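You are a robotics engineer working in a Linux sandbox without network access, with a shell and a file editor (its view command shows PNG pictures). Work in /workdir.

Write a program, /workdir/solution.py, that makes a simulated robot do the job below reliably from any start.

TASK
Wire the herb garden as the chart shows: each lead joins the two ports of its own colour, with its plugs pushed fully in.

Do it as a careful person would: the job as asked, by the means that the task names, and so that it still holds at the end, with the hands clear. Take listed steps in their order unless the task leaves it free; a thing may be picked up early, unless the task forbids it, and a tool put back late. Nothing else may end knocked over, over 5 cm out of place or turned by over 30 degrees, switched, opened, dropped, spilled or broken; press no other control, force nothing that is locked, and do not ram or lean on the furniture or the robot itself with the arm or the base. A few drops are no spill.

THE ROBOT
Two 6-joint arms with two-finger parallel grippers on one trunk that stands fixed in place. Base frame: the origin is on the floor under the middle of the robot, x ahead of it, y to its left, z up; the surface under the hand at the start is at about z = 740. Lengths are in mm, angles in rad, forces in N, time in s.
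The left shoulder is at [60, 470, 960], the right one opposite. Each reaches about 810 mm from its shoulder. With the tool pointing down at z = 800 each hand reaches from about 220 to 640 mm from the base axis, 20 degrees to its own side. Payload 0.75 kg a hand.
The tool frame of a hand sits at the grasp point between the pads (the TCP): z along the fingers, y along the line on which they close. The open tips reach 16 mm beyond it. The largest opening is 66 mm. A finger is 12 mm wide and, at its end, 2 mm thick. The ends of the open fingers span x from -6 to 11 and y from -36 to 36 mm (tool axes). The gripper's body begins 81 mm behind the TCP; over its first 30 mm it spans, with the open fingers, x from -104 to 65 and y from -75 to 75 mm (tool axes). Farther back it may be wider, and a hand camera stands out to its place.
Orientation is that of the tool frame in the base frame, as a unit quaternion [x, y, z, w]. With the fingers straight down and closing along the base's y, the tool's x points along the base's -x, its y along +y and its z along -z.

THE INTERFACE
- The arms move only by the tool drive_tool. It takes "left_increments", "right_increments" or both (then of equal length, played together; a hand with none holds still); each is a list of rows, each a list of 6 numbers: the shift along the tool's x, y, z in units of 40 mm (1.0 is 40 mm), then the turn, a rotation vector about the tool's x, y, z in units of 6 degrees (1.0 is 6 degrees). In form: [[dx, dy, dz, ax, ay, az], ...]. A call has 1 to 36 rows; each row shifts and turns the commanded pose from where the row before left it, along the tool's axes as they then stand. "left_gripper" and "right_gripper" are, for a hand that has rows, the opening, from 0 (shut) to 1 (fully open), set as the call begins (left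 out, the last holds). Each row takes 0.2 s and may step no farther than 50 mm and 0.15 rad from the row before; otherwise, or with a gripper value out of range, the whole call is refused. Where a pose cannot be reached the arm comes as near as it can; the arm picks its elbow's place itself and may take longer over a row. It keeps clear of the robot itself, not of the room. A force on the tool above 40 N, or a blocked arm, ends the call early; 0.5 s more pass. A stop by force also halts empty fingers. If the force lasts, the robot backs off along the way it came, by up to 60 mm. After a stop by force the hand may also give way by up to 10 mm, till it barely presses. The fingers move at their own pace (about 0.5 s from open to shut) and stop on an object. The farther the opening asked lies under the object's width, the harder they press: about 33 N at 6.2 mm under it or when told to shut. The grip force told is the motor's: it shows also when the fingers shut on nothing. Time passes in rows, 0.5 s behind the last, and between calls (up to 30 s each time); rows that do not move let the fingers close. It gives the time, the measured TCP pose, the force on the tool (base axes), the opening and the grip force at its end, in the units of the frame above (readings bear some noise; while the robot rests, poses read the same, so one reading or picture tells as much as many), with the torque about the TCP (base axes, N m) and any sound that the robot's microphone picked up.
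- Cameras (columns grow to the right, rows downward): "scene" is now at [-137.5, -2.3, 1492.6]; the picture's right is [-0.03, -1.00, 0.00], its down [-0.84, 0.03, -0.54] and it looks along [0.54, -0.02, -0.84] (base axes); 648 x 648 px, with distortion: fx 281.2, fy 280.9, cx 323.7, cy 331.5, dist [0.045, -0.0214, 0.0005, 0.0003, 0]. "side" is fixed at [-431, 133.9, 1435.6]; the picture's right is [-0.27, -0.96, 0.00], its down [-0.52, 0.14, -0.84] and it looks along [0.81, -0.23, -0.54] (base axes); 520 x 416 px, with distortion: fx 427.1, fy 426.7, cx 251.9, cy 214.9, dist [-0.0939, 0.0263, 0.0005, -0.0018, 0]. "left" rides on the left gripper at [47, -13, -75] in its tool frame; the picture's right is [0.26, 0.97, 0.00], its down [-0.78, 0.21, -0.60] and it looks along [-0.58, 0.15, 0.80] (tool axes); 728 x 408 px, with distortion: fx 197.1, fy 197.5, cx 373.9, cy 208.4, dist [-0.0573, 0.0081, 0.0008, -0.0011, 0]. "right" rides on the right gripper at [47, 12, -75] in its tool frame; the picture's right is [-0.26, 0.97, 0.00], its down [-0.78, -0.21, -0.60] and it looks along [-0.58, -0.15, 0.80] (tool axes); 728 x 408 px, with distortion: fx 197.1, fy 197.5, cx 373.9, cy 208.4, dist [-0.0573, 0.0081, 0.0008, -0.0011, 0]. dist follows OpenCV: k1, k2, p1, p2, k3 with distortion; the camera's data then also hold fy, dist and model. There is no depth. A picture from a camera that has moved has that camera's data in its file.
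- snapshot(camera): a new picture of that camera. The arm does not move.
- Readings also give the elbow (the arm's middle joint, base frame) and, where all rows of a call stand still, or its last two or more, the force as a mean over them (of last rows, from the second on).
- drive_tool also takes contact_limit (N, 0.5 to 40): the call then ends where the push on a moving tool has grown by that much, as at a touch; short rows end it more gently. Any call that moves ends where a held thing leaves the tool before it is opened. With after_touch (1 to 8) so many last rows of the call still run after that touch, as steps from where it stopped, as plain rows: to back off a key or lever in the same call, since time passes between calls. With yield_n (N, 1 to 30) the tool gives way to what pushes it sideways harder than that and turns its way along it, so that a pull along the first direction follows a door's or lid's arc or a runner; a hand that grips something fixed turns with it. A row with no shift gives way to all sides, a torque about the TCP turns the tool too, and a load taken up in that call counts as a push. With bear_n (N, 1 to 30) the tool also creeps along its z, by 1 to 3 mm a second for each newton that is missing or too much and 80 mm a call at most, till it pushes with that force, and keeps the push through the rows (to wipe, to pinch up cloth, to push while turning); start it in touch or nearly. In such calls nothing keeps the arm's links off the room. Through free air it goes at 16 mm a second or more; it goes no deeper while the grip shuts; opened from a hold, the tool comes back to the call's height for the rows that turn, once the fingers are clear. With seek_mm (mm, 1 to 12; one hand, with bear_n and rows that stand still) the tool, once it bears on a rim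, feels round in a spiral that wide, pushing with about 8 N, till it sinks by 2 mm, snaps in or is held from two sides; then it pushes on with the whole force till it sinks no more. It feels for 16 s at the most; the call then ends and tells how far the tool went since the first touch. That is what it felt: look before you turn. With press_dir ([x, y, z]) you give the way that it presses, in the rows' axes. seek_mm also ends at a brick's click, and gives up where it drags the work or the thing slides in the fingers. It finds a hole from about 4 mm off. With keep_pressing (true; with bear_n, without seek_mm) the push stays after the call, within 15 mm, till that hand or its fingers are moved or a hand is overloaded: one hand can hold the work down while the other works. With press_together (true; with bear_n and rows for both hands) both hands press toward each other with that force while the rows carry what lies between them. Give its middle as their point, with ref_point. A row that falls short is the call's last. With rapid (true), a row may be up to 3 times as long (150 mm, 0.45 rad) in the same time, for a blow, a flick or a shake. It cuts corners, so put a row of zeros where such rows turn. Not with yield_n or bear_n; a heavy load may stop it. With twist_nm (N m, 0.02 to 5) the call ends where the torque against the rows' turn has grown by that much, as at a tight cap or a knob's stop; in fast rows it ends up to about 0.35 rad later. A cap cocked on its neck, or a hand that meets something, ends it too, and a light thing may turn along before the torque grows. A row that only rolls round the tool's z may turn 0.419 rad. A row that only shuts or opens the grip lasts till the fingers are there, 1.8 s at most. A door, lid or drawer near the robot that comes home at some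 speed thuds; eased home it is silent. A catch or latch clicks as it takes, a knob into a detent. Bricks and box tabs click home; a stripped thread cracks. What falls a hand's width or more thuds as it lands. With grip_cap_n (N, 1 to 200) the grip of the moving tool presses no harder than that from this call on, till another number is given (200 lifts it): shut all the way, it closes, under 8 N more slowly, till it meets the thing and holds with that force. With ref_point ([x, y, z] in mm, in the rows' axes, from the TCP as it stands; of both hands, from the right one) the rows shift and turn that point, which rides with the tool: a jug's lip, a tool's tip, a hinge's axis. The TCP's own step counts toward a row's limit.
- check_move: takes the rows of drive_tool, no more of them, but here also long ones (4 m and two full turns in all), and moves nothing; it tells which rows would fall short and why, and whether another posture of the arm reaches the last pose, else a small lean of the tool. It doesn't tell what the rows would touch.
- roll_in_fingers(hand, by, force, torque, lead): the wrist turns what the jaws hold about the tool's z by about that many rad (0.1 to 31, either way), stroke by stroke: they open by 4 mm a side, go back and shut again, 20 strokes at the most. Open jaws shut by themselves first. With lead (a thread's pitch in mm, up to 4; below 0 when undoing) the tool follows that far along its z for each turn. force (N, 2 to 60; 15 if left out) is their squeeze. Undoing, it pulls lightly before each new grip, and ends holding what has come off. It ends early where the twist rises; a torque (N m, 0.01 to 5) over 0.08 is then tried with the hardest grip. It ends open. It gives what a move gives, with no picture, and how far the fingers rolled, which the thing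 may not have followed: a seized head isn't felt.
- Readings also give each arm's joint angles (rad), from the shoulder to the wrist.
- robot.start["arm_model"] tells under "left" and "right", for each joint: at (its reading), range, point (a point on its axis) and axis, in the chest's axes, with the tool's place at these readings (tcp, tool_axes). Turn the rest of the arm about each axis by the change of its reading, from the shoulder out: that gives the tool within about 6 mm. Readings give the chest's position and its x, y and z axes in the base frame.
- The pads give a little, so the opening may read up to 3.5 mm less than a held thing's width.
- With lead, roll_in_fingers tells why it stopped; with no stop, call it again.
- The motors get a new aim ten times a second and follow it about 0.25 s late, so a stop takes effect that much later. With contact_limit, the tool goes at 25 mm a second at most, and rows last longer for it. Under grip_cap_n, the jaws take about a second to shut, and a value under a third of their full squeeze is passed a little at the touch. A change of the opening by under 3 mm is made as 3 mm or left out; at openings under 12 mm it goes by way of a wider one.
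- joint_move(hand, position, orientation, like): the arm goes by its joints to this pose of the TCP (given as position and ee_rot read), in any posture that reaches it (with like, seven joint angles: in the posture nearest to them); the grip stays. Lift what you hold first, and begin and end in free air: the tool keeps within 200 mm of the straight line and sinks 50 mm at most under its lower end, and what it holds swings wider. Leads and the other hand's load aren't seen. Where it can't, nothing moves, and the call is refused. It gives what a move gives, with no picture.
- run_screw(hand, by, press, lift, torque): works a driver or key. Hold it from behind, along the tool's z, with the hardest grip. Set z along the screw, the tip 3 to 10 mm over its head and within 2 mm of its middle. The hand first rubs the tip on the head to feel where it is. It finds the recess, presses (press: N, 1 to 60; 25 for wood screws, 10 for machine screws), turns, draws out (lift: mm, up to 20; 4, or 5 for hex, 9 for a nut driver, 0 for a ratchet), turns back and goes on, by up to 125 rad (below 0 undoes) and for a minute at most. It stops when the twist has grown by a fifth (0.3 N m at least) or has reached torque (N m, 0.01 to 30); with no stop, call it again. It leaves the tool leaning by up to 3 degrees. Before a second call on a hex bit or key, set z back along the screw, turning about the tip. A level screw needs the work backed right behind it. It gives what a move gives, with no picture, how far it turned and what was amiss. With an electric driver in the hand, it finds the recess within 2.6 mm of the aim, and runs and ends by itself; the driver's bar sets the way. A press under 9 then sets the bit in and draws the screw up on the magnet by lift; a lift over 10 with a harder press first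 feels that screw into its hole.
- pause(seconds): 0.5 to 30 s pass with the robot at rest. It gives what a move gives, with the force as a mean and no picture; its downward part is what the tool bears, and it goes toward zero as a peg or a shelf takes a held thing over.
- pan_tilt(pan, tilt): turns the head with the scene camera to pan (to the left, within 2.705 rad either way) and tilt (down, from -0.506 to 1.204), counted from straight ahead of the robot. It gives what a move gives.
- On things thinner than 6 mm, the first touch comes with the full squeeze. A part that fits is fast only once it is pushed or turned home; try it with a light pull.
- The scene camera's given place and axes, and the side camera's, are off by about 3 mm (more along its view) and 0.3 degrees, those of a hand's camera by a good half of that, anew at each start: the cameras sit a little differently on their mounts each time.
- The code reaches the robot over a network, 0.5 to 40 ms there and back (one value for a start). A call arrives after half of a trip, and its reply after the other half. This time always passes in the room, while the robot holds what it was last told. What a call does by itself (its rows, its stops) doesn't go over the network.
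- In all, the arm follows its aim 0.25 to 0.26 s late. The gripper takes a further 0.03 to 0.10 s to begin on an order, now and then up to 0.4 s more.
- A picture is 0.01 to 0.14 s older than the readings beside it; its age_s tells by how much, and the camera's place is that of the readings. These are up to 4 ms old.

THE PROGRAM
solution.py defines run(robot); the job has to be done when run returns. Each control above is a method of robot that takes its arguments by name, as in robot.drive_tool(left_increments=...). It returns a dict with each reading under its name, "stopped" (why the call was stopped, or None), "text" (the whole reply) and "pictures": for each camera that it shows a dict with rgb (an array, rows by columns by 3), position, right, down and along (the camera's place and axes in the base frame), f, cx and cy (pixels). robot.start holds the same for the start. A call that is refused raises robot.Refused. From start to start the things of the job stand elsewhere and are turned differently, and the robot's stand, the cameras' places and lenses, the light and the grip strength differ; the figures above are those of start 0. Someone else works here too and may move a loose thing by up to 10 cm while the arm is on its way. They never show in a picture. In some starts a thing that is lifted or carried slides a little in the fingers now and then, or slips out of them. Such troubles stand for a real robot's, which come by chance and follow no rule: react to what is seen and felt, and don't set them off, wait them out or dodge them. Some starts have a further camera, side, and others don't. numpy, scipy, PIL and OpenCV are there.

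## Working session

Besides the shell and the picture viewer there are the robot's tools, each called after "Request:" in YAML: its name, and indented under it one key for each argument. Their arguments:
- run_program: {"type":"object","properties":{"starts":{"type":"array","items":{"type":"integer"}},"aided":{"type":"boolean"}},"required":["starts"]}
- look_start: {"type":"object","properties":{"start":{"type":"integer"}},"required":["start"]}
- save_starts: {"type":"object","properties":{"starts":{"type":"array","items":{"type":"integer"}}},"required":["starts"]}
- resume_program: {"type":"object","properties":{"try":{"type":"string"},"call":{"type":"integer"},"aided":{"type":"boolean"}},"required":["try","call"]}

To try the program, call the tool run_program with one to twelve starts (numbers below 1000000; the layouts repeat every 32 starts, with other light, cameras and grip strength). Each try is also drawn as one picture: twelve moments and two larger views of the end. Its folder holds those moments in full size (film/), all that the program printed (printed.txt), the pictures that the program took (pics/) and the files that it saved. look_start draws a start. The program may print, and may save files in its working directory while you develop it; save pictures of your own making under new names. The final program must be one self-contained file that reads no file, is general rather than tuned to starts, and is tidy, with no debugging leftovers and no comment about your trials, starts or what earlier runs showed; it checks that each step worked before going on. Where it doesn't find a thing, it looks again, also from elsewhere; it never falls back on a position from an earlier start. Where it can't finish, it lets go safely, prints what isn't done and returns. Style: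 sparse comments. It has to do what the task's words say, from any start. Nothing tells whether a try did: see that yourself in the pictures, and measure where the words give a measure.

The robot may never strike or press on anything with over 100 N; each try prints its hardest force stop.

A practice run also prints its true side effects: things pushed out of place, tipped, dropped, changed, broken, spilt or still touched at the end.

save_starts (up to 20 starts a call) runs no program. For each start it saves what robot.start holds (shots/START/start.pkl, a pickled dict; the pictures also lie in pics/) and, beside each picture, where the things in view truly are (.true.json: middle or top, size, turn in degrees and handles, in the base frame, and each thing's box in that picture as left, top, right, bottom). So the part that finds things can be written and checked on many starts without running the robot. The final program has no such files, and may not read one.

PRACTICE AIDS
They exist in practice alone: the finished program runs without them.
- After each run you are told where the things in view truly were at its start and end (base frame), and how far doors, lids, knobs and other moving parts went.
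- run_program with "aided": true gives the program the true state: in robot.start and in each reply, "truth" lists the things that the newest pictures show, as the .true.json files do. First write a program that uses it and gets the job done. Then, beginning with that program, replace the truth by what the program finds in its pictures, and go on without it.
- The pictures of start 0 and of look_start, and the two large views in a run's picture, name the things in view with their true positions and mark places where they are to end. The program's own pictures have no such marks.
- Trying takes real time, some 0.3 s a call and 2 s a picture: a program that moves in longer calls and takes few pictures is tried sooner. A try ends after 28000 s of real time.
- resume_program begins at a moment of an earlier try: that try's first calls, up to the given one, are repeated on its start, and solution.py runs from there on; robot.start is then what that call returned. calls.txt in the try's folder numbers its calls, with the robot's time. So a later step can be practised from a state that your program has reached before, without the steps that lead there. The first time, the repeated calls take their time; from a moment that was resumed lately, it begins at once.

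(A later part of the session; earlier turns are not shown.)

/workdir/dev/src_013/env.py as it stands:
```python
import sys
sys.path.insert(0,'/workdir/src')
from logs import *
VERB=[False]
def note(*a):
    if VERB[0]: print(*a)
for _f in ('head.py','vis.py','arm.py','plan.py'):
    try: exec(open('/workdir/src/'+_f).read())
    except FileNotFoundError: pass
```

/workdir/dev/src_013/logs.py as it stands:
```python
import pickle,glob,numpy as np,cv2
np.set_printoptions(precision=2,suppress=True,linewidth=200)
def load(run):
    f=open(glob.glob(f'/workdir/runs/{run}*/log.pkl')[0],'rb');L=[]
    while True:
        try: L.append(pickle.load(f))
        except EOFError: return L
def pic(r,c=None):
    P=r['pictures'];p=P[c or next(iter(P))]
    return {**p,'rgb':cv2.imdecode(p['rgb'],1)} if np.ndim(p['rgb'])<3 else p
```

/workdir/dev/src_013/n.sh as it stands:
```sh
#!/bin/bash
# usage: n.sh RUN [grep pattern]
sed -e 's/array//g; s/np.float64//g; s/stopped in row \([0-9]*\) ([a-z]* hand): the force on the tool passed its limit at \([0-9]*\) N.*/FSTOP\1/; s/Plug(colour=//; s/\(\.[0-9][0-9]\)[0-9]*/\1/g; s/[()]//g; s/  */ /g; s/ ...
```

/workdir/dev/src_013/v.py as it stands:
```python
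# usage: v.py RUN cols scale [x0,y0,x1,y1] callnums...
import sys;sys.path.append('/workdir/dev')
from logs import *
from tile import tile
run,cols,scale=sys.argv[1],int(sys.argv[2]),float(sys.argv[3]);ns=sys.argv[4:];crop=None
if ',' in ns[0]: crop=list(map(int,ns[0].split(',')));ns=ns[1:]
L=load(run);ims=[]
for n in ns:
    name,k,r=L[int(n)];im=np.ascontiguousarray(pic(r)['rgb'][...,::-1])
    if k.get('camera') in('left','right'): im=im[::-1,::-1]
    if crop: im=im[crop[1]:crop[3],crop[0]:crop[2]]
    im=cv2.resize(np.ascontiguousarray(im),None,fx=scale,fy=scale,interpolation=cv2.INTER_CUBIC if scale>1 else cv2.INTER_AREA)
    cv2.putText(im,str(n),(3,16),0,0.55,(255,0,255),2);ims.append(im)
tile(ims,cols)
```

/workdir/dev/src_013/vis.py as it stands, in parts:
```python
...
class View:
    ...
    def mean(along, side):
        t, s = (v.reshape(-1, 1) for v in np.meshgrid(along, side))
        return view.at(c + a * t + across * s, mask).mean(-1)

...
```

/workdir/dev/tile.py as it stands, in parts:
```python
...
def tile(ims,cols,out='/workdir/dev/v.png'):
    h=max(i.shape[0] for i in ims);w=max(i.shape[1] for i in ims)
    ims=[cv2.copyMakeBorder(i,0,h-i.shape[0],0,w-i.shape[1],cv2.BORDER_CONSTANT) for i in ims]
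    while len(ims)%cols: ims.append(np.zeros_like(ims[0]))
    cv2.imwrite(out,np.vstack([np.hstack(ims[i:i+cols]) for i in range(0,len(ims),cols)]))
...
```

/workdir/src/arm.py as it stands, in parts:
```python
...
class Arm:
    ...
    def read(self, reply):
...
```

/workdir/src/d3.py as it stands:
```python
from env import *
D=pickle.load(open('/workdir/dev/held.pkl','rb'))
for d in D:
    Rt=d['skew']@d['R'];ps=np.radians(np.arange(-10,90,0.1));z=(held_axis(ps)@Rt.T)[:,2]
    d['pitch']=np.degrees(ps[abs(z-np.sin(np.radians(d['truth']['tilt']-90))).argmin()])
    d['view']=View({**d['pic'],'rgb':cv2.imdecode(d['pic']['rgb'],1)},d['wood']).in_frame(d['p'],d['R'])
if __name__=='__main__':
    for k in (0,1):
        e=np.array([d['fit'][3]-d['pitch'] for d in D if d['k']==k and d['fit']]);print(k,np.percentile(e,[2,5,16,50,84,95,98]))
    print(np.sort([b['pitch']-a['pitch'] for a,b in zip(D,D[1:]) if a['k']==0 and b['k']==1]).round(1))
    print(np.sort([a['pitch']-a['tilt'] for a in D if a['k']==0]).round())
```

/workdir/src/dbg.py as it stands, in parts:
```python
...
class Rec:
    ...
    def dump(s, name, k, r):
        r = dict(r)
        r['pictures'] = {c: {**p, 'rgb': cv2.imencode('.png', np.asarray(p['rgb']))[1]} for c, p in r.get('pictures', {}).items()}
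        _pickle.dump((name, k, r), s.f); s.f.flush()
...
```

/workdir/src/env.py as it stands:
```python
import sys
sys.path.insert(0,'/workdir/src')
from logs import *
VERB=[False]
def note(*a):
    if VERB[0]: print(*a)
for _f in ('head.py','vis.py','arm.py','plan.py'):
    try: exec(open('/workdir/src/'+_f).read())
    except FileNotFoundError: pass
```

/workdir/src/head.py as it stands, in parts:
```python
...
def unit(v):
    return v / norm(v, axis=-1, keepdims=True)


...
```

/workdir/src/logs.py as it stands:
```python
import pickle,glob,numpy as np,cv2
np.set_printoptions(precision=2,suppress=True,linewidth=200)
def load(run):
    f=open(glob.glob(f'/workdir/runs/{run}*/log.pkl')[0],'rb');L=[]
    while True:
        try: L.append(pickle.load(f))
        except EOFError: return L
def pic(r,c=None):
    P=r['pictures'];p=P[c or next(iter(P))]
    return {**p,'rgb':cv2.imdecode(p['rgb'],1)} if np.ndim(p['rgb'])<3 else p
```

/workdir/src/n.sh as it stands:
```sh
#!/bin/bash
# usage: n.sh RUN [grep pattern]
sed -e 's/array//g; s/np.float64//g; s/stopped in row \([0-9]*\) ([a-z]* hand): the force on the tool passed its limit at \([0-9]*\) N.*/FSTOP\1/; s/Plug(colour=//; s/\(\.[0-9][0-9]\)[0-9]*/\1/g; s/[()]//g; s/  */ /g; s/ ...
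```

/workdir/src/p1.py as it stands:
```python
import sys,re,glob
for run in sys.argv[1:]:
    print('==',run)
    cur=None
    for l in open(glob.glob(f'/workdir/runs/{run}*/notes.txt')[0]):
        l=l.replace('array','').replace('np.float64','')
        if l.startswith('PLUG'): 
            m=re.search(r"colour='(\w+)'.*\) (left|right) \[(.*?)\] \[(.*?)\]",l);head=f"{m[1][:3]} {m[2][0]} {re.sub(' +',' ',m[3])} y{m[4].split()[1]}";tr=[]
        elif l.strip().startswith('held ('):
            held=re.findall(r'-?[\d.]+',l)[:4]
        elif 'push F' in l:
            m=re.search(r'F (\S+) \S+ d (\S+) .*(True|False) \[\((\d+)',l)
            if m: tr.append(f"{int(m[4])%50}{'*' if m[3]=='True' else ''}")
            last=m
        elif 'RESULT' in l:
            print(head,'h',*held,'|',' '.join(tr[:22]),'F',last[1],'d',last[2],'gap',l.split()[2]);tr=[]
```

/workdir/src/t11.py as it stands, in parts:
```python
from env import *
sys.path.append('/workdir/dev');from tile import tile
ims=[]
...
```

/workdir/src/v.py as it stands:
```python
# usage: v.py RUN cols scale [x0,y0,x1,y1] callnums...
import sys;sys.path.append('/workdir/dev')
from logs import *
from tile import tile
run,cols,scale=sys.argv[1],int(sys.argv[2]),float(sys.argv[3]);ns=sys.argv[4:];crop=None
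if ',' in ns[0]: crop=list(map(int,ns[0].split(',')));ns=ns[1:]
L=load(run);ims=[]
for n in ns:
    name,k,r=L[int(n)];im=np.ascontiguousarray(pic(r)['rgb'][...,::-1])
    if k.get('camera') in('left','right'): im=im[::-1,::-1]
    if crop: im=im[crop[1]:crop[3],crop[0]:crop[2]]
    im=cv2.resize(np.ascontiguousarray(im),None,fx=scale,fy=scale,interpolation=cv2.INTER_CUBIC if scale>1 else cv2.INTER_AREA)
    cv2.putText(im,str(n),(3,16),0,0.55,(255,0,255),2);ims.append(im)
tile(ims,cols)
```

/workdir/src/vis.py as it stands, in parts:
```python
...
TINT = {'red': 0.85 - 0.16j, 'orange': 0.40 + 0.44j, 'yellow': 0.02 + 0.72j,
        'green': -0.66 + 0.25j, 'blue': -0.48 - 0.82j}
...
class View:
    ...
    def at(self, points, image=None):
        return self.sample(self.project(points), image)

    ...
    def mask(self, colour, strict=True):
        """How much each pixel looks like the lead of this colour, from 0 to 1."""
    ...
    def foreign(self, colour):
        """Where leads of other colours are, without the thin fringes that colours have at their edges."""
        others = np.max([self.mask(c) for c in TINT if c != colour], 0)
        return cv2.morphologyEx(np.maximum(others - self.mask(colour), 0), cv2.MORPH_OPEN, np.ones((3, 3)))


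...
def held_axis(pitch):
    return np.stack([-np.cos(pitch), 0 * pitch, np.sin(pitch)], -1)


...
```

```bash
cd /workdir/src; python3 p1.py 020_start9 020_start10 020_start5 | cut -c1-200; for r in 020_start9 020_start10; do ./n.sh $r '.' | grep -B40 'FAIL.*no entry' | grep -E 'push|aim|held \[|FAIL|fingers' | cut -c1-130 | head -48; done
```

```text
== 020_start9
yel l 30. 0. 0. y222. h -1.2 -2.3 21.2 30.2 | 34 38 40 41 41 45 49 1* 1* 1* F 15.00 d 31.41 gap 2.28
red l 30. 0. 6. y356. h 0.5 -2.4 16.8 30.0 | 35 39 41 42 44 46 49 1* 1* 1* F 18.00 d 27.50 gap -0.10
blu r 30. 0. 0. y-276. h 4.6 0.2 16.2 30.5 | 33 38 40 41 42 44 47 1* 1* 1* F 18.00 d 32.24 gap 1.13
ora r  30. 0. -12. y-376. h -0.2 0.5 19.7 28.5 | 35 40 42 45 47 49 1* 1* F 9.00 d 30.92 gap 1.40
gre r 37. 0. 12. y-80. h 3.5 -0.1 18.7 34.5 | 31 35 39 40 41 42 44 47 1* 1* 1* F 21.00 d 34.36 gap 0.52
ora r 37. -8. 18. y-36. h 8.4 0.4 24.8 37.0 | 32 35 37 38 F 6.00 d 25.84 gap 13.73
ora r 37. -8. 18. y-36. h 8.4 0.4 24.8 37.0 | 39 40 41 42 45 48 1* 1* 1* F 21.00 d 32.48 gap 0.28
blu l  37. 0. -24. y2. h 6.3 -2.3 15.6 35.0 | 34 37 39 40 42 43 46 48 1* 1* 1* F 15.00 d 31.44 gap 0.19
red l  37. 0. -18. y46. h 3. -2.1 14.8 35.0 | 31 34 37 39 40 41 43 45 0* 1* 1* F 18.00 d 30.94 gap 0.67
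yel l  30. 8. -18. y88. h 4.4 -2.4 23.3 31.5 | 32 37 39 40 F 6.00 d 20.27 gap 12.16
yel l  30. 8. -18. y88. h 4.4 -2.4 23.3 31.5 | 40 41 43 47 1* 1* 1* F 18.00 d 31.55 gap 0.94
== 020_start10
ora r 30. 8. 12. y-536. h -2.7 -2.3 20.6 30.5 | 37 40 43 46 0* 1* 1* F 9.00 d 30.96 gap 1.54
blu r  25. -15. 0. y-152. h 3.9 -2.4 17.4 23.2 | 33 37 40 40 41 42 47 0* 1* 1* F 15.00 d 36.04 gap 0.55
red l  30. -15. 0. y200. h -0. -1.6 16.6 28.5 | 33 36 38 40 40 41 41 F 15.00 d 29.98 gap 10.32
red l  30. -15. 0. y200. h -0. -1.6 16.6 28.5 | 42 42 43 45 47 47 F 15.00 d 40.49 gap 4.25
red l  30. -15. 0. y200. h -0. -1.6 16.6 28.5 | 47 48 49 1* 1* 1* F 15.00 d 41.95 gap 1.74
gre r 30. 0. -6. y-344. h 3.3 -2.8 20.2 29.0 | 30 34 38 40 41 42 45 49 1* 1* 1* F 12.00 d 41.39 gap 0.12
blu r  30. 0. -18. y-434. h 2.5 -2.8 16.8 29.5 | 32 35 38 40 42 44 46 48 0* 1* 1* F 15.00 d 33.02 gap 0.83
== 020_start5
red l 30. -8. 6. y304. h 1. -1.3 17.6 31.0 | 33 38 40 40 41 41 44 47 0* 1* 1* F 15.00 d 39.55 gap 1.83
yel l 30. 0. 0. y168. h -5.1 -1.4 21.1 25.7 | 33 37 39 40 40 41 45 49 1* 1* 1* F 18.00 d 38.36 gap 0.76
blu r 30. 15. -6. y-330. h 0.4 -0.5 19.7 27.5 | 35 39 41 44 48 1* 1* 1* F 12.00 d 34.29 gap 0.45
gre r 30. 0. 0. y-238. h -0.8 -0.3 16.8 27.2 | 31 36 39 40 41 42 46 1* 1* 1* F 18.00 d 34.07 gap 1.60
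ora r  30. 0. -12. y-430. h -1.8 -0.6 18.2 27.5 | 33 38 40 41 43 46 49 1* 1* 1* F 15.00 d 35.09 gap 0.84
ora r 30. 0. 12. y-88. h 2.6 -1. 17.4 28.2 | 31 37 40 41 43 48 1* 1* F 12.00 d 33.56 gap 0.59
yel l  30. 0. -18. y36. h -3.2 -1.5 17.3 29.0 | 33 36 40 42 45 47 48 0* 1* 1* F 12.00 d 31.94 gap 0.77
blu r 37. 0. 12. y-48. h 3.3 -0.5 16.1 36.5 | 31 34 38 39 40 41 44 46 0* 1* 1* F 15.00 d 34.64 gap 0.29
red r 37. 0. 18. y-4. h -4.1 0.1 17.6 34.0 | 37 40 43 44 49 1* 1* F 9.00 d 31.14 gap 0.81
gre r 30. 0. 0. y-130. h 1.3 -0.5 17.1 28.0 | 30 33 36 38 39 39 40 41 44 47 0* 1* 1* F 21.00 d 34.10 gap 0.68
 fingers blocked 0.00 at 0 12.50 12.50 covered 0.00 dip -0.57
 held [9.3, 0.3, 23.8], 38.0 12.60 [350, 164, 811, 43, 89] [9. 0.1 28.8] 37.00
 aim -26 [0.5 -0.3 -0.3] [0. 0. 0.] [-8.7 -9.5 4.8] [495, -42, 784, 95, 87]
 aim -12 [-0.6 0.1 -0.2] [0. 0.2 0.2] [-9.3 -10.1 4.7] [507, -41, 783, 95, 87]
 held [8.4, 0.4, 24.8], 37.0 12.60 [508, -41, 783, 95, 87] [9.3 0.3 23.8] 37.50
 aim -3 [0.2 -1.1 -0.4] [0. 0.1 0.3] [-9.7 -11.8 5.7] [516, -42, 782, 95, 87]
 aim 8 [-0.4 -0.5 0. ] [0. 0.7 0.5] [-10.4 -10.9 4.1] [527, -41, 783, 93, 88]
 push F 6.00 21.76 d 13.30 g 5.68 [-2.7 0.3] [1.7 8. -9.5] False [532, -43, 783, 95, 88]
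 push F 6.00 21.76 d 15.93 g 2.63 [-1.4 -1.9] [-5.8 1. 3.7] False [535, -42, 781, 85, 92]
 push F 6.00 21.76 d 19.03 g 3.10 [-1.4 -0.1] [-14. -6.8 7.3] False [537, -41, 781, 86, 91]
 push F 6.00 21.76 d 25.84 g 6.81 [-4.5 2.5] [-2.2 -3.8 -1.9] False [538, -42, 781, 86, 92]
 FAIL orange no entry
 fingers blocked 31.78 at 0 9.50 12.50 covered 0.00 dip 2.58
 held [4.1, -2.6, 21.9], 31.0 12.20 [359, -95, 808, 150, 88] [2.9 -2.4 22.4] 30.00
 aim -26 [-1.5 -0.1 -1.4] [0. 0. 0.] [-10.8 9.1 3.2] [494, 84, 782, 5, 90]
 aim -12 [-1.3 -0.1 -1.4] [0. 0. 0.8] [-10.6 9.3 3.6] [508, 84, 780, 11, 90]
 held [4.4, -2.4, 23.3], 31.5 11.90 [508, 84, 780, 11, 90] [4.1 -2.6 21.9] 30.50
 aim -3 [-0.9 -0.4 -0.5] [0. 0.1 1.7] [-10.3 8.8 2.6] [518, 84, 783, 7, 91]
 aim 8 [-3.1 -0.4 -1.1] [0. 0.3 2. ] [-11.3 8.1 5.4] [526, 84, 782, 75, 90]
 push F 6.00 20.86 d 11.06 g 6.16 [0.6 1.1] [-13. 9.1 4. ] False [532, 84, 783, 20, 89]
 push F 6.00 20.86 d 15.51 g 4.45 [0.3 1.2] [-14.8 8.6 4.1] False [537, 84, 783, 33, 89]
 push F 6.00 20.86 d 18.34 g 2.83 [-0.7 -0.2] [-19.5 12.3 6.8] False [539, 84, 782, 119, 90]
 push F 6.00 20.86 d 20.27 g 1.93 [1.4 3.3] [0.9 -1. -0.6] False [540, 84, 782, 100, 90]
 FAIL yellow no entry
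 fingers blocked 0.00 at 0 12.50 12.50 covered 0.00 dip -1.23
 held [-0.3, -1.6, 18. ], 29.0 12.80 [344, 292, 815, 0, 89] [-0.5 0. 19.4] 30.00
 aim -26 [-0.9 -0.1 -0.8] [0. 0. 0.] [-8.2 7.8 2.8] [394, 199, 784, 107, 89]
 aim -12 [-0.6 -0.4 -0.6] [0. 0.1 0.5] [-8.7 7.9 5. ] [408, 199, 782, 107, 89]
 held [-0. , -1.6, 16.6], 28.5 12.80 [408, 199, 782, 107, 89] [-0.3 -1.6 18. ] 29.50
 aim -3 [-0.7 0.8 0.4] [0. 0.3 0.9] [-7.9 9. 3.6] [419, 201, 783, 114, 88]
 aim 8 [-0.6 -0.6 -0.8] [0. -0.2 0.6] [-9.3 8.8 3.6] [430, 199, 782, 103, 89]
 push F 6.00 22.95 d 10.55 g 3.15 [0.4 1.7] [-7.3 5.2 -12.6] False [433, 200, 783, 117, 87]
 push F 6.00 22.95 d 12.99 g 2.45 [0.5 2.3] [-7.8 6.1 -15.7] False [436, 200, 783, 112, 88]
 push F 6.00 22.95 d 15.91 g 2.92 [1. 2.6] [-8.6 4.7 -17.2] False [438, 200, 783, 112, 88]
 push F 6.00 22.95 d 17.53 g 1.62 [0.6 3.2] [-10.9 5.1 -12.5] False [440, 200, 783, 109, 88]
 push F 9.00 22.95 d 18.59 g 1.06 [0.7 4.3] [-14.2 8.3 -14.8] False [440, 200, 783, 107, 89]
 push F 12.00 22.95 d 20.19 g 1.60 [0.6 5.7] [-14.1 4.7 -10.6] False [441, 200, 783, 108, 89]
 push F 15.00 22.95 d 29.98 g 9.79 [5.6 12.9] [-1.3 1.1 -3.2] False [441, 200, 782, 85, 91]
 FAIL red no entry
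```

```bash
cd /workdir/src; ./n.sh 020_start6 '.' | sed -n "/^PLUG 'green', centre=\[387/,/FAIL/p" | grep -vE 'track|down|ring|skew|arch|lying' | cut -c1-130 | head -40; ./n.sh 020_start11 '.' | sed -n "/^PLUG 'green', centre=\[403/,\$p" | grep -vE 'track|down|ring|skew|arch|lying' | cut -c1-130 | head -70
```

```text
PLUG 'green', centre=[387., 11., 747.], yaw=1.57, dip=0.0 right [30. 0. 0.] [504. -180. 782.] 0.00 t 838.50
 pic 595 right
 pic 597 right
 mouth [516.1 -194.9 778.3] [12.1 -14.9 -3.7]
 pic 601 right
 pic 603 right
 pic 605 right
 fingers blocked 67.85 at 0 12.50 12.50 covered 154.75 dip 4.61
 touch [0.6 -1.3 5. ] [2.1 3.7 -5.8]
 shut 12.50 [-0.7 -2.2 13.4]
 pic 620 right
 held fit 1.08 [-1.7, -1.8, 18.5], [-0.9, 0. , 0.5], 0.20
 held None 13.00 [378, -12, 819, 170, 91] [-0.7 -2.2 13.4] 30.00
 CUT right FSTOP4
 CUT right FSTOP4
 CUT right FSTOP4
 aim -26 [-84.6 209.3 49.4] [0. 0. 0.] [0.5 2.8 -5.5] [393, -11, 831, 108, 97]
 CUT right FSTOP5
 aim -12 [-99.1 209.7 51.4] [0. -125.6 -29.7] [1.8 5. -5.8] [391, -10, 830, 97, 98]
 pic 629 right
 held fit 0.95 None
 held None 12.70 [391, -10, 830, 97, 98] [-0.7 -2.2 13.4] 30.00
 CUT right FSTOP7
 aim -3 [-109.2 209.3 51. ] [0. -251.4 -60.5] [2.9 7.2 -5.2] [390, -10, 829, 88, 99]
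 CUT right FSTOP4
 CUT right FSTOP3
 pic 636 right
 held fit 0.94 None
 held None 12.70 [391, -8, 835, 74, 103] [-0.7 -2.2 13.4] 30.00
 CUT right FSTOP4
 aim -26 [-80.2 208.8 59.8] [0. -377. -91.1] [4.8 8.1 -5.3] [389, -6, 839, 70, 105]
 CUT right FSTOP5
 aim -12 [-96.8 209.1 61.5] [0. -502.3 -127. ] [3.7 6.9 -6.2] [387, -6, 838, 67, 106]
 pic 641 right
 held fit 0.93 None
 held None 12.70 [387, -6, 838, 67, 106] [-0.7 -2.2 13.4] 30.00
 CUT right FSTOP5
 aim -3 [-107.6 210.5 62.5] [0. -627.8 -163.9] [5.5 8.2 -5.9] [386, -5, 838, 65, 107]
 CUT right FSTOP4
 CUT right FSTOP3
PLUG 'green', centre=[403., 72., 747.], yaw=1.49, dip=0.0 right [30. 0. 0.] [506. -134. 782.] 0.00 t 913.30
 pic 648 right
 pic 650 right
 mouth [504.9 -124.4 781. ] [-1.1 9.6 -1. ]
 pic 654 right
 pic 656 right
 pic 658 right
 fingers blocked 89.39 at 0 12.50 12.50 covered 14.39 dip 0.92
 touch [-4.2 -3.1 -4.7] [1.7 2.4 -2.8]
 shut 12.90 [3.9 -3.2 23.1]
 CUT right FSTOP2
 pic 672 right
 held fit 0.92 [3.9, -3.7, 21.3], [-0.9, 0. , 0.5], 0.17
 held None 12.70 [395, 61, 814, 137, 78] [3.9 -3.2 23.1] 30.00
 CUT right FSTOP3
 CUT right FSTOP3
 CUT right FSTOP4
 aim -26 [-62.4 224.3 48.5] [0. 0. 0.] [5.2 8.7 -6. ] [407, 56, 822, 110, 69]
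 CUT right FSTOP4
 aim -12 [-72.6 222.7 52.3] [0. -134.6 -29.1] [9.2 14.3 -5.8] [411, 54, 822, 111, 71]
 pic 682 right
 held fit 0.66 None
 held None 12.70 [411, 54, 822, 111, 71] [3.9 -3.2 23.1] 30.00
 CUT right FSTOP5
 aim -3 [-80.9 221.2 52. ] [0. -268.2 -60.5] [9.2 15.2 -5.6] [410, 54, 821, 110, 72]
 CUT right FSTOP4
 CUT right FSTOP3
 pic 689 right
 held fit -0.02 None
 held None 0.00 [] [3.9 -3.2 23.1] 30.00
 FAIL green no entry
 pic 694 scene
 green [0.9, [439. , 56.5], 55] [441, 64, 748, 50, 500, -240, 782, 178]
 options [237, 'green', 56, 'P', 900, 'green', 56, 'M']
PLUG 'green', centre=[439. , 56.5, 747. ], yaw=0.96, dip=0.0 right [37. 0. 0.] [506. -134. 782.] 5.39 t 967.00
 pic 697 right
 pic 699 right
 pic 701 right
 fingers blocked 0.00 at 0 12.50 12.50 covered 0.00 dip 4.32
 touch [-2.4 1.5 -0.7] [0.6 1.1 -5.9]
 shut 12.50 [2.7 -3.2 20.1]
 pic 712 right
 held fit 0.97 [1. , -4.9, 19.3], [-0.8, 0. , 0.6], 0.29
 held [0.9, -4.9, 19.3], 40.0 12.50 [394, 63, 813, 140, 81] [2.7 -3.2 20.1] 37.00
 aim -26 [-1.6 0.3 -3.7] [0. 0. 0.] [-8.2 -8. 5.6] [440, -134, 782, 86, 84]
 aim -12 [-1.3 0.3 -0.2] [0. -0.2 2.2] [-9.3 -8.7 5. ] [454, -134, 783, 86, 84]
 pic 717 right
 held fit 0.90 [3.4, -3.5, 14.4], [-0.7, 0. , 0.7], 0.28
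 held [3.3, -3.5, 14.2], 41.0 12.50 [454, -134, 783, 86, 84] [0.9 -4.9 19.3] 38.50
 aim -3 [-0.9 1.6 0.4] [0. -0.3 2.4] [-6. -6.3 4.7] [467, -132, 781, 87, 86]
 aim 8 [-7.5 2.7 -2.9] [0. -1.2 2.1] [-18.5 -11.6 8.1] [471, -131, 778, 87, 85]
 pic 722 right
 held fit 0.95 [3.2, -3.4, 14. ], [-0.8, 0. , 0.6], 0.26
 held [3.7, -3.4, 14.6], 43.2 12.50 [422, -133, 788, 87, 86] [3.3 -3.5 14.2] 39.75
 aim -26 [-1.6 -0.1 -0.1] [0. -1.2 2.1] [-6.1 -8.7 6.1] [444, -134, 783, 88, 88]
 aim -12 [-2. -0.1 -1.4] [0. -1.2 2.2] [-7.3 -8.6 4.7] [457, -134, 780, 88, 87]
 pic 725 right
 held fit 0.96 [3.3, -3.5, 14.2], [-0.8, 0. , 0.6], 0.26
 held [3.6, -3.5, 14.6], 41.5 12.50 [457, -134, 780, 88, 87] [3.5 -3.4 14.4] 41.50
 aim -3 [-2.5 -1.8 0.4] [0. -1.2 3. ] [-8.1 -7.7 6.1] [465, -135, 781, 88, 87]
 aim 8 [-7.5 2.4 -3.1] [0. -0.1 2.8] [-16.6 -9.6 7.6] [471, -131, 778, 87, 87]
 pic 730 right
 held fit 0.92 [3.9, -3.2, 13.6], [-0.7, 0. , 0.7], 0.26
 held [4.1, -3.2, 13.9], 43.5 12.50 [422, -134, 789, 88, 88] [3.6 -3.5 14.5] 41.50
 aim -26 [-1. -0.4 -0.2] [0. -0.1 2.8] [-7.3 -8.5 5.9] [444, -135, 783, 88, 89]
 aim -12 [-1.2 -0.3 -0.3] [0. 0.1 2.9] [-8.1 -8.9 5.5] [458, -134, 781, 88, 89]
 pic 733 right
 held fit 0.86 [4.3, -3.1, 14.3], [-0.7, 0. , 0.7], 0.25
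 held [4.2, -3.1, 14.2], 43.0 12.50 [458, -134, 781, 88, 89] [3.9 -3.3 14.2] 42.50
 aim -3 [-1.5 -0.6 -1. ] [0. 0.3 3.1] [-8.5 -9.5 4.5] [466, -134, 783, 88, 89]
```

```bash
cd /workdir/src; ./n.sh 020_start6 'pic.*scene' | tail -4 | tr '\n' ' '; ./n.sh 020_start11 'pic.*scene' | tail -6 | tr '\n' ' '; python3 - <<'E'
from env import *
sys.path.append('/workdir/dev');from tile import tile
ims=[]
for run,ns in (('020_start6',(592,601,620,629,641)),('020_start11',(645,654,672,682,694))):
    L=load(run)
    for n in ns:
        while not L[n][2].get('pictures'): n+=1
        name,k,r=L[n];im=np.ascontiguousarray(pic(r)['rgb'][...,::-1])
        if k['camera']=='scene': im=cv2.resize(im[275:395,240:400],None,fx=3.2,fy=3.2,interpolation=cv2.INTER_CUBIC)
        else: im=np.ascontiguousarray(im[::-1,::-1][24:408,110:622])
        cv2.putText(im,str(n),(3,16),0,0.55,(255,0,255),2);ims.append(im)
tile(ims[:3]+ims[5:8]+[ims[3],ims[8],ims[9]],3)
E
```

```text
 pic 534 scene  pic 592 scene  pic 688 scene  pic 735 scene  pic 557 scene  pic 592 scene  pic 645 scene  pic 694 scene  pic 781 scene  pic 834 scene 
```

View /workdir/dev/v.png

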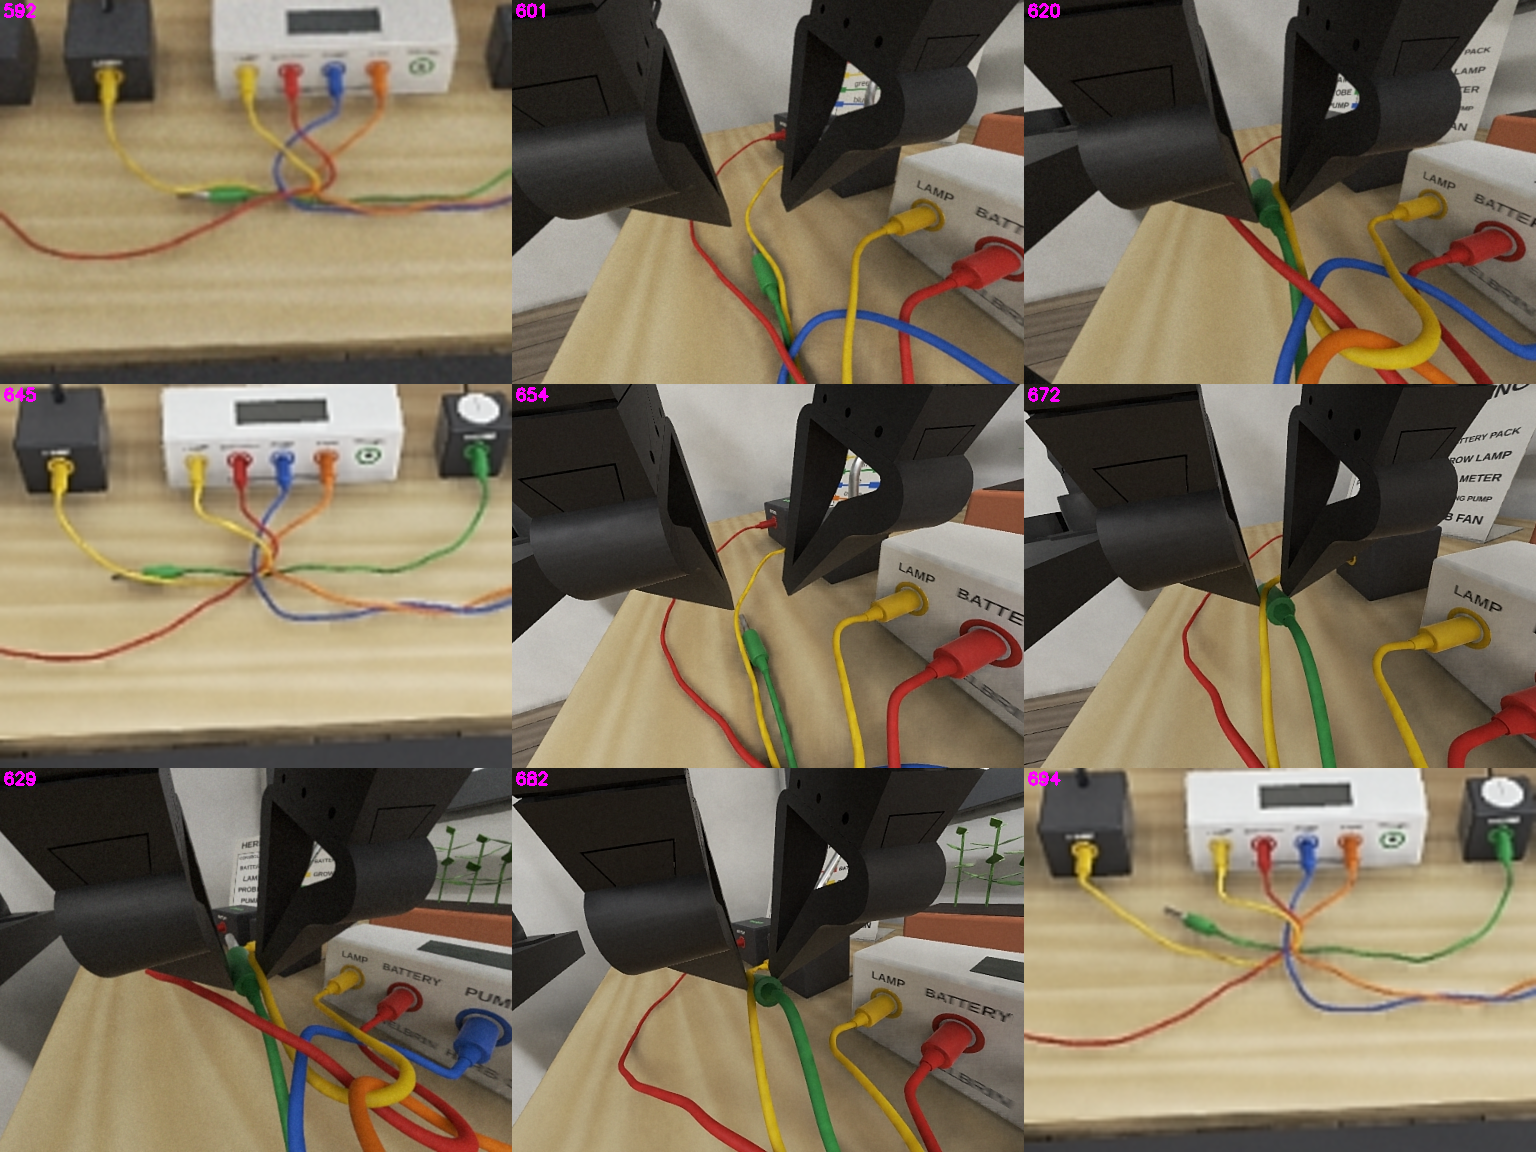

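```bash
cd /workdir/src; cat d1.py
```

```text
# dataset of held pictures: picture in tool frame, colour, fit, truth
from env import *
import re,sys
D=[]
for f in sorted(glob.glob('/workdir/runs/01[7-9]*/notes.txt')):
    run=f[14:].split('/')[0];L=load(run+'/'if 0 else run);T=open(f).read().replace('array','').replace('np.float64','').split('\n')
    skew={'left':np.eye(3),'right':np.eye(3)};wood={}
    face=None
    for l in T:
        s=l.strip()
        if s.startswith('ports [') : face=float(re.search(r'\[(\d+)\.',s)[1])
        if l.startswith(('PLUG','MOVE')): col=re.search(r"'(\w+)'",l)[1];k=0;tilt=float(re.search(r'(left|right) \[\s*(-?\d+)',l)[2])
        if s.startswith('pic'):
            n,cam=int(s.split()[1]),s.split()[2]
            if cam!='scene' and cam not in wood: wood[cam]=View(pic(L[n][2])).balance(face)
        if s.startswith('skew'): skew[cam]=turn(np.radians(list(map(float,re.findall(r'-?\d+\.?\d*',s)))))@skew[cam]
        if s.startswith('again'): k=-99
        if s.startswith(('held (','held None')):
            r=L[n][2];m=n
            while cam+'_position' not in L[m][2]: m-=1
            q=L[m][2];p=np.array(q[cam+'_position']);R=Rotation.from_quat(q[cam+'_ee_rot']).as_matrix()
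            tr=[t for t in r.get('truth',q.get('truth',[])) if t['name']==col+' plug' and norm(p-t['centre'])<75]
            fit=list(map(float,re.findall(r'-?[\d.]+',s)[:4])) if 'None' not in s[:10] else None
            if k>=0 and tr: D.append(dict(run=run,n=n,k=k,col=col,cam=cam,pic=r['pictures'][cam],p=p,R=R,skew=skew[cam],wood=wood[cam],face=face,fit=fit,truth=tr[0],tilt=tilt))
            k+=1
pickle.dump(D,open('/workdir/dev/held.pkl','wb'));print(len(D),D[0]['truth'])
```

```bash
cd /workdir/src; sed -i "s#runs/01\[7-9\]\*/notes#runs/0[1-9][0-9]*/notes#; s#^for f in sorted(glob.glob(\(.*\))):#for f in [f for f in sorted(glob.glob(\1)) if f[14:17]>='017']:#" d1.py d8.py; python3 d1.py; cat > d13.py <<'E'
from d3 import *
sys.path.append('/workdir/dev');from tile import tile
def caught(view,colour,centre,pitch):
    a=held_axis(pitch);across=unit(np.cross(a,view.p-centre))
    P=centre+np.arange(-34,-7,2.0)[:,None,None]*a+np.arange(-15,15.1,0.5)[:,None]*across
    w=[]
    for c in TINT:
        if c!=colour:
            m=cv2.morphologyEx(np.maximum(view.mask(c)-view.mask(colour),0),cv2.MORPH_OPEN,np.ones((3,3)))
            w.append(np.median((view.at(P,m)>0.3).sum(1))*0.5)
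    return max(w)
R=[]
for d in D:
    if d['k']==0:
        f=d['fit'] or [0,-2,18,30]
        R.append((caught(d['view'],d['col'],np.array(f[:3]),np.radians(f[3])),d));d['view'].masks={}
R.sort(key=lambda r:-r[0]);print(len(R),[r[0] for r in R[:40]])
ims=[]
for w,d in R[:18]:
    im=np.ascontiguousarray(d['view'].rgb[::-1,::-1,::-1][170:330,290:420].astype(np.uint8));im=cv2.resize(im,None,fx=2,fy=2,interpolation=cv2.INTER_CUBIC)
    cv2.putText(im,f"{w} {d['run']} {d['n']} {'' if d['fit'] else 'N'}",(3,16),0,0.55,(255,255,255),2);ims.append(im)
tile(ims,6)
E
python3 d13.py
```

```text
494 {'name': 'yellow plug', 'centre': [324.0, -11.0, 814.0], 'size': [14.0, 14.0, 68.0], 'yaw': 129.0, 'tilt': 89, 'foot_top_z': [804.0, 825.0]}
183 [np.float64(10.25), np.float64(8.5), np.float64(6.0), np.float64(5.0), np.float64(5.0), np.float64(4.5), np.float64(4.5), np.float64(4.25), np.float64(4.0), np.float64(3.75), np.float64(3.5), np.float64(3.25), np.float64(3.0), np.float64(2.75), np.float64(2.5), np.float64(2.5), np.float64(2.25), np.float64(2.25), np.float64(2.25), np.float64(2.25), np.float64(2.25), np.float64(2.0), np.float64(2.0), np.float64(2.0), np.float64(2.0), np.float64(2.0), np.float64(2.0), np.float64(2.0), np.float64(2.0), np.float64(2.0), np.float64(2.0), np.float64(2.0), np.float64(2.0), np.float64(2.0), np.float64(2.0), np.float64(2.0), np.float64(2.0), np.float64(2.0), np.float64(2.0), np.float64(2.0)]
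```

View /workdir/dev/v.png

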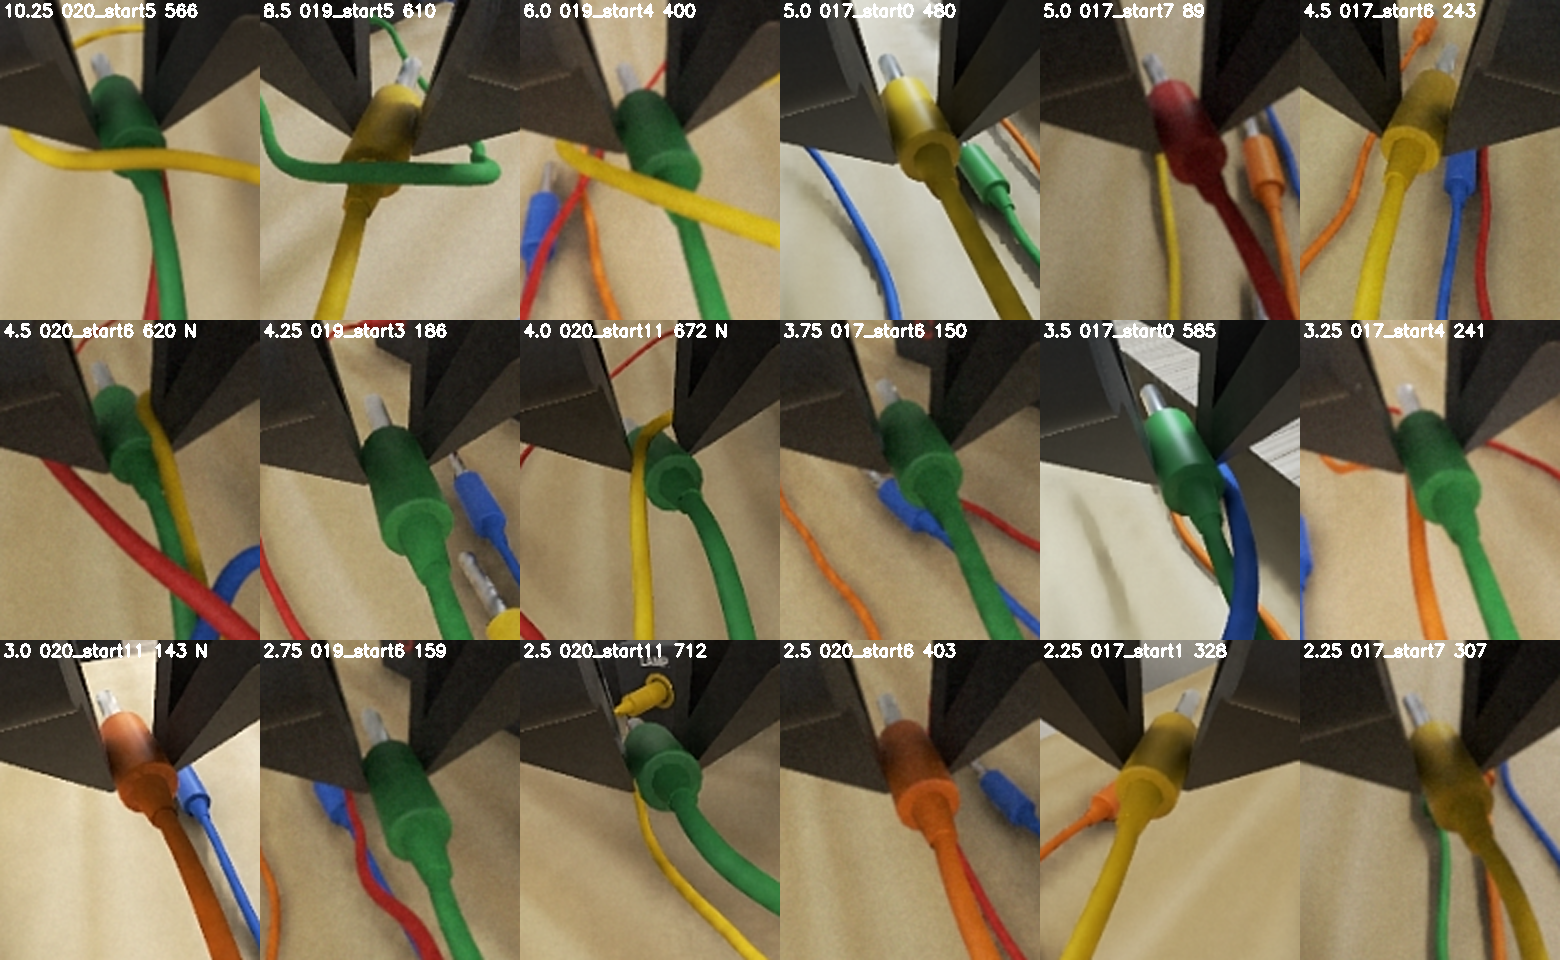

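```bash
cd /workdir/src; python3 - <<'E'
s=open('d13.py').read()
i=s.index('    P=centre+np.arange(-34');j=s.index('R=[]')
s=s[:i]+'''    P=centre+np.arange(-4,11,1.0)[:,None,None]*a+np.arange(-7,7.1,0.5)[:,None]*across
    return round(float((view.at(P,view.foreign(colour))>0.3).mean()),2)
'''+s[j:].replace('R[:18]','R[:12]')
open('d13.py','w').write(s)
E
python3 d13.py
```

```text
183 [0.42, 0.18, 0.15, 0.0, 0.0, 0.0, 0.0, 0.0, 0.0, 0.0, 0.0, 0.0, 0.0, 0.0, 0.0, 0.0, 0.0, 0.0, 0.0, 0.0, 0.0, 0.0, 0.0, 0.0, 0.0, 0.0, 0.0, 0.0, 0.0, 0.0, 0.0, 0.0, 0.0, 0.0, 0.0, 0.0, 0.0, 0.0, 0.0, 0.0]
```

View /workdir/dev/v.png

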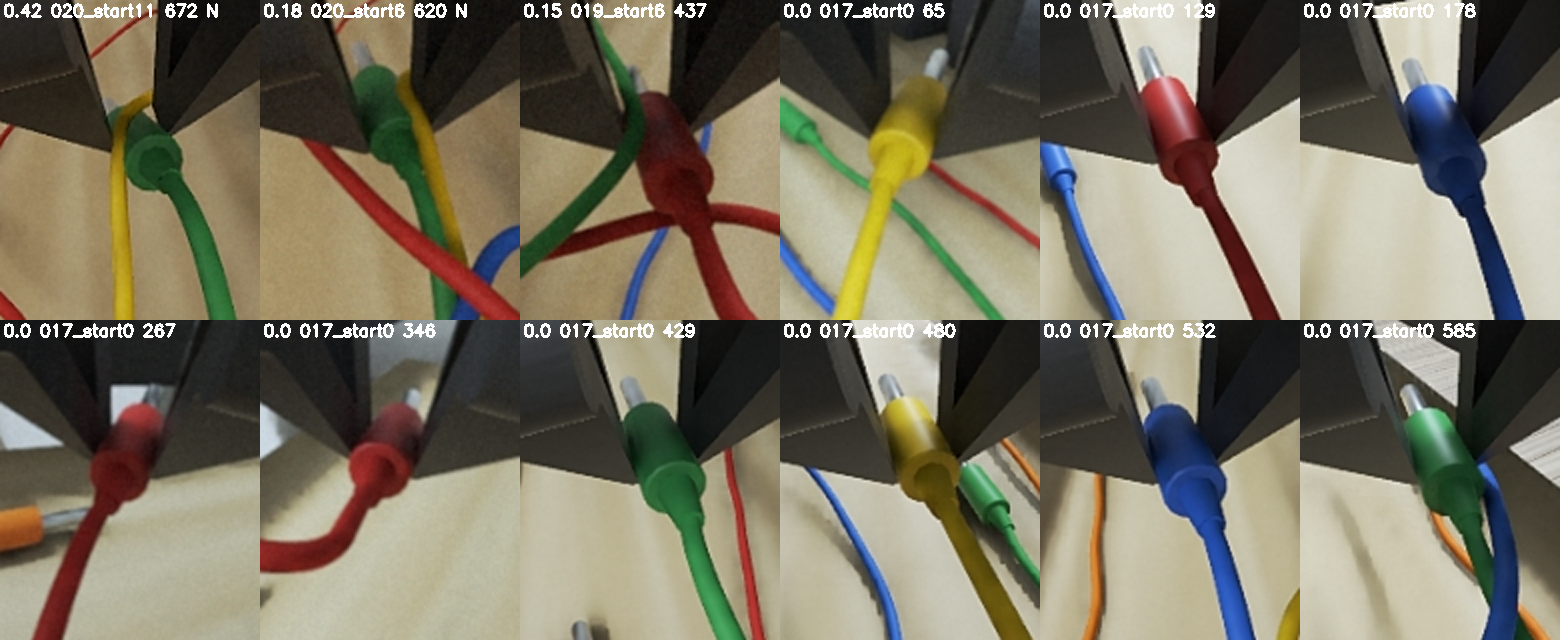

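```bash
cd /workdir/src; ./n.sh 020_start11 '.' | sed -n "/^MOVE 'yellow', centre=\[418/,/^MOVE 'red/p" | grep -E 'MOVE|FAIL|fingers|touch|shut|down|lying|pic.*right| yellow' | cut -c1-130 | head -60; a=$(./n.sh 020_start11 '.' | sed -n "/^MOVE 'yellow', centre=\[418/,/^MOVE 'red/p" | grep 'pic.*right' | awk '{print $2}' | sed -n '3p;6p;9p' | tr '\n' ' '); python3 v.py 020_start11 3 2.2 250,120,480,360 $a
```

```text
MOVE 'yellow', centre=[418.5, -177. , 747. ], yaw=5.05, dip=0.0 right [15. 0. 0.] t 335.60
 pic 232 right
 lying 1.30 [415. -173. 747.] 285.00 [415.7, -171.5, 745. ], [0.2, -1. , -0.1], 0.68
 pic 234 right
 lying 1.30 [414.7 -172.5 745. ] 285.00 [415.4, -171.4, 743.3], [0.2, -1. , -0.1], 0.79
 pic 236 right
 lying 1.29 [413.9 -174.4 743.3] 285.00 [414.8, -171.9, 742.2], [0.2, -1. , 0. ], 0.78
 fingers blocked 73.05 at 0 9.50 12.50 covered 0.00 dip 2.22
 down 0.00 8.41 [4.5 2.1 18.3]
 touch [-4.1 4.5 -14.7] [-2.4 -2.3 -2.9]
 shut 0.00 [9.2 -3. 29. ]
 FAIL yellow missed
 yellow [1.11, [418.5, -175. ], 290, 0.49, [416. , -149.5], 85] [501, 165, 782, 0, 420, -184, 747, 104]
MOVE 'yellow', centre=[418.5, -175. , 747. ], yaw=5.05, dip=0.0 right [15. 0. 0.] t 361.90
 pic 251 right
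 lying 1.30 [415. -171. 747.] 285.00 [416. , -171.4, 743.6], [0.2, -1. , -0.1], 0.78
 pic 253 right
 lying 1.29 [415. -173.9 743.6] 285.00 [415.7, -171.3, 742.4], [0.2, -1. , -0. ], 0.81
 pic 255 right
 lying 1.29 [414.2 -172.8 742.4] 285.00 [415.5, -171.1, 742.4], [0.2, -1. , 0. ], 0.71
 fingers blocked 59.81 at 0 9.50 12.50 covered 0.00 dip 1.88
 down 0.00 7.82 [3. 3.7 17.7]
 touch [-4.1 3.5 -14.5] [3.9 3.3 -2.6]
 shut 0.00 [9.1 -3. 28.7]
 FAIL yellow missed
 yellow [1.1, [418.5, -174. ], 290, 0.27, [396., -17.], 275] [501, 165, 782, 0, 420, -184, 747, 104]
MOVE 'yellow', centre=[418.5, -174. , 747. ], yaw=5.05, dip=0.0 right [15. 0. 0.] t 388.00
 pic 270 right
 lying 1.30 [415. -168.5 747. ] 285.00 [416.5, -171.4, 743.2], [0.2, -1. , -0.1], 0.81
 pic 272 right
 lying 1.29 [415.5 -173.9 743.2] 280.42 [415.9, -170.6, 742.9], [0.2, -1. , -0. ], 0.85
 pic 274 right
 lying 1.27 [414.4 -172.1 742.9] 285.00 [415.7, -171. , 742.7], [0.2, -1. , -0. ], 0.68
 fingers blocked 54.61 at 0 9.50 12.50 covered 0.00 dip 2.39
 down 0.00 0.43 [-9.8 -8.9 5.7]
 down 3.00 -0.77 [-0.5 0.8 4.7]
 down 6.00 1.43 [-12.9 -13.6 7.2]
 down 9.00 4.43 [7.5 7.8 14.4]
 touch [-0.5 0.7 -1.9] [-2.7 -4.1 -4.7]
 shut 12.70 [5.6 -3. 16.2]
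 down 0.00 0.33 [0.2 -0.2 4.1]
 down 3.00 -0.97 [-3.4 -3.5 4.6]
 down 6.00 0.03 [1.2 3.4 4.1]
 down 9.00 1.73 [-7.5 -14.7 4.4]
 down 12.00 0.33 [1.1 3.5 5.2]
 down 15.00 1.63 [-9. -14.3 4.9]
 down 18.00 3.03 [2. 9. 10.5]
 down 21.00 6.03 [-1.4 3. 14.9]
 yellow [1.09, [311., -108.], 265, 0.23, [401.5, 99.5], 100] [501, 165, 782, 179, 308, -119, 748, 102]
MOVE 'red', centre=[447. , -171.5, 747. ], yaw=4.97, dip=0.0 right [15. 10. 0.] t 430.60
```

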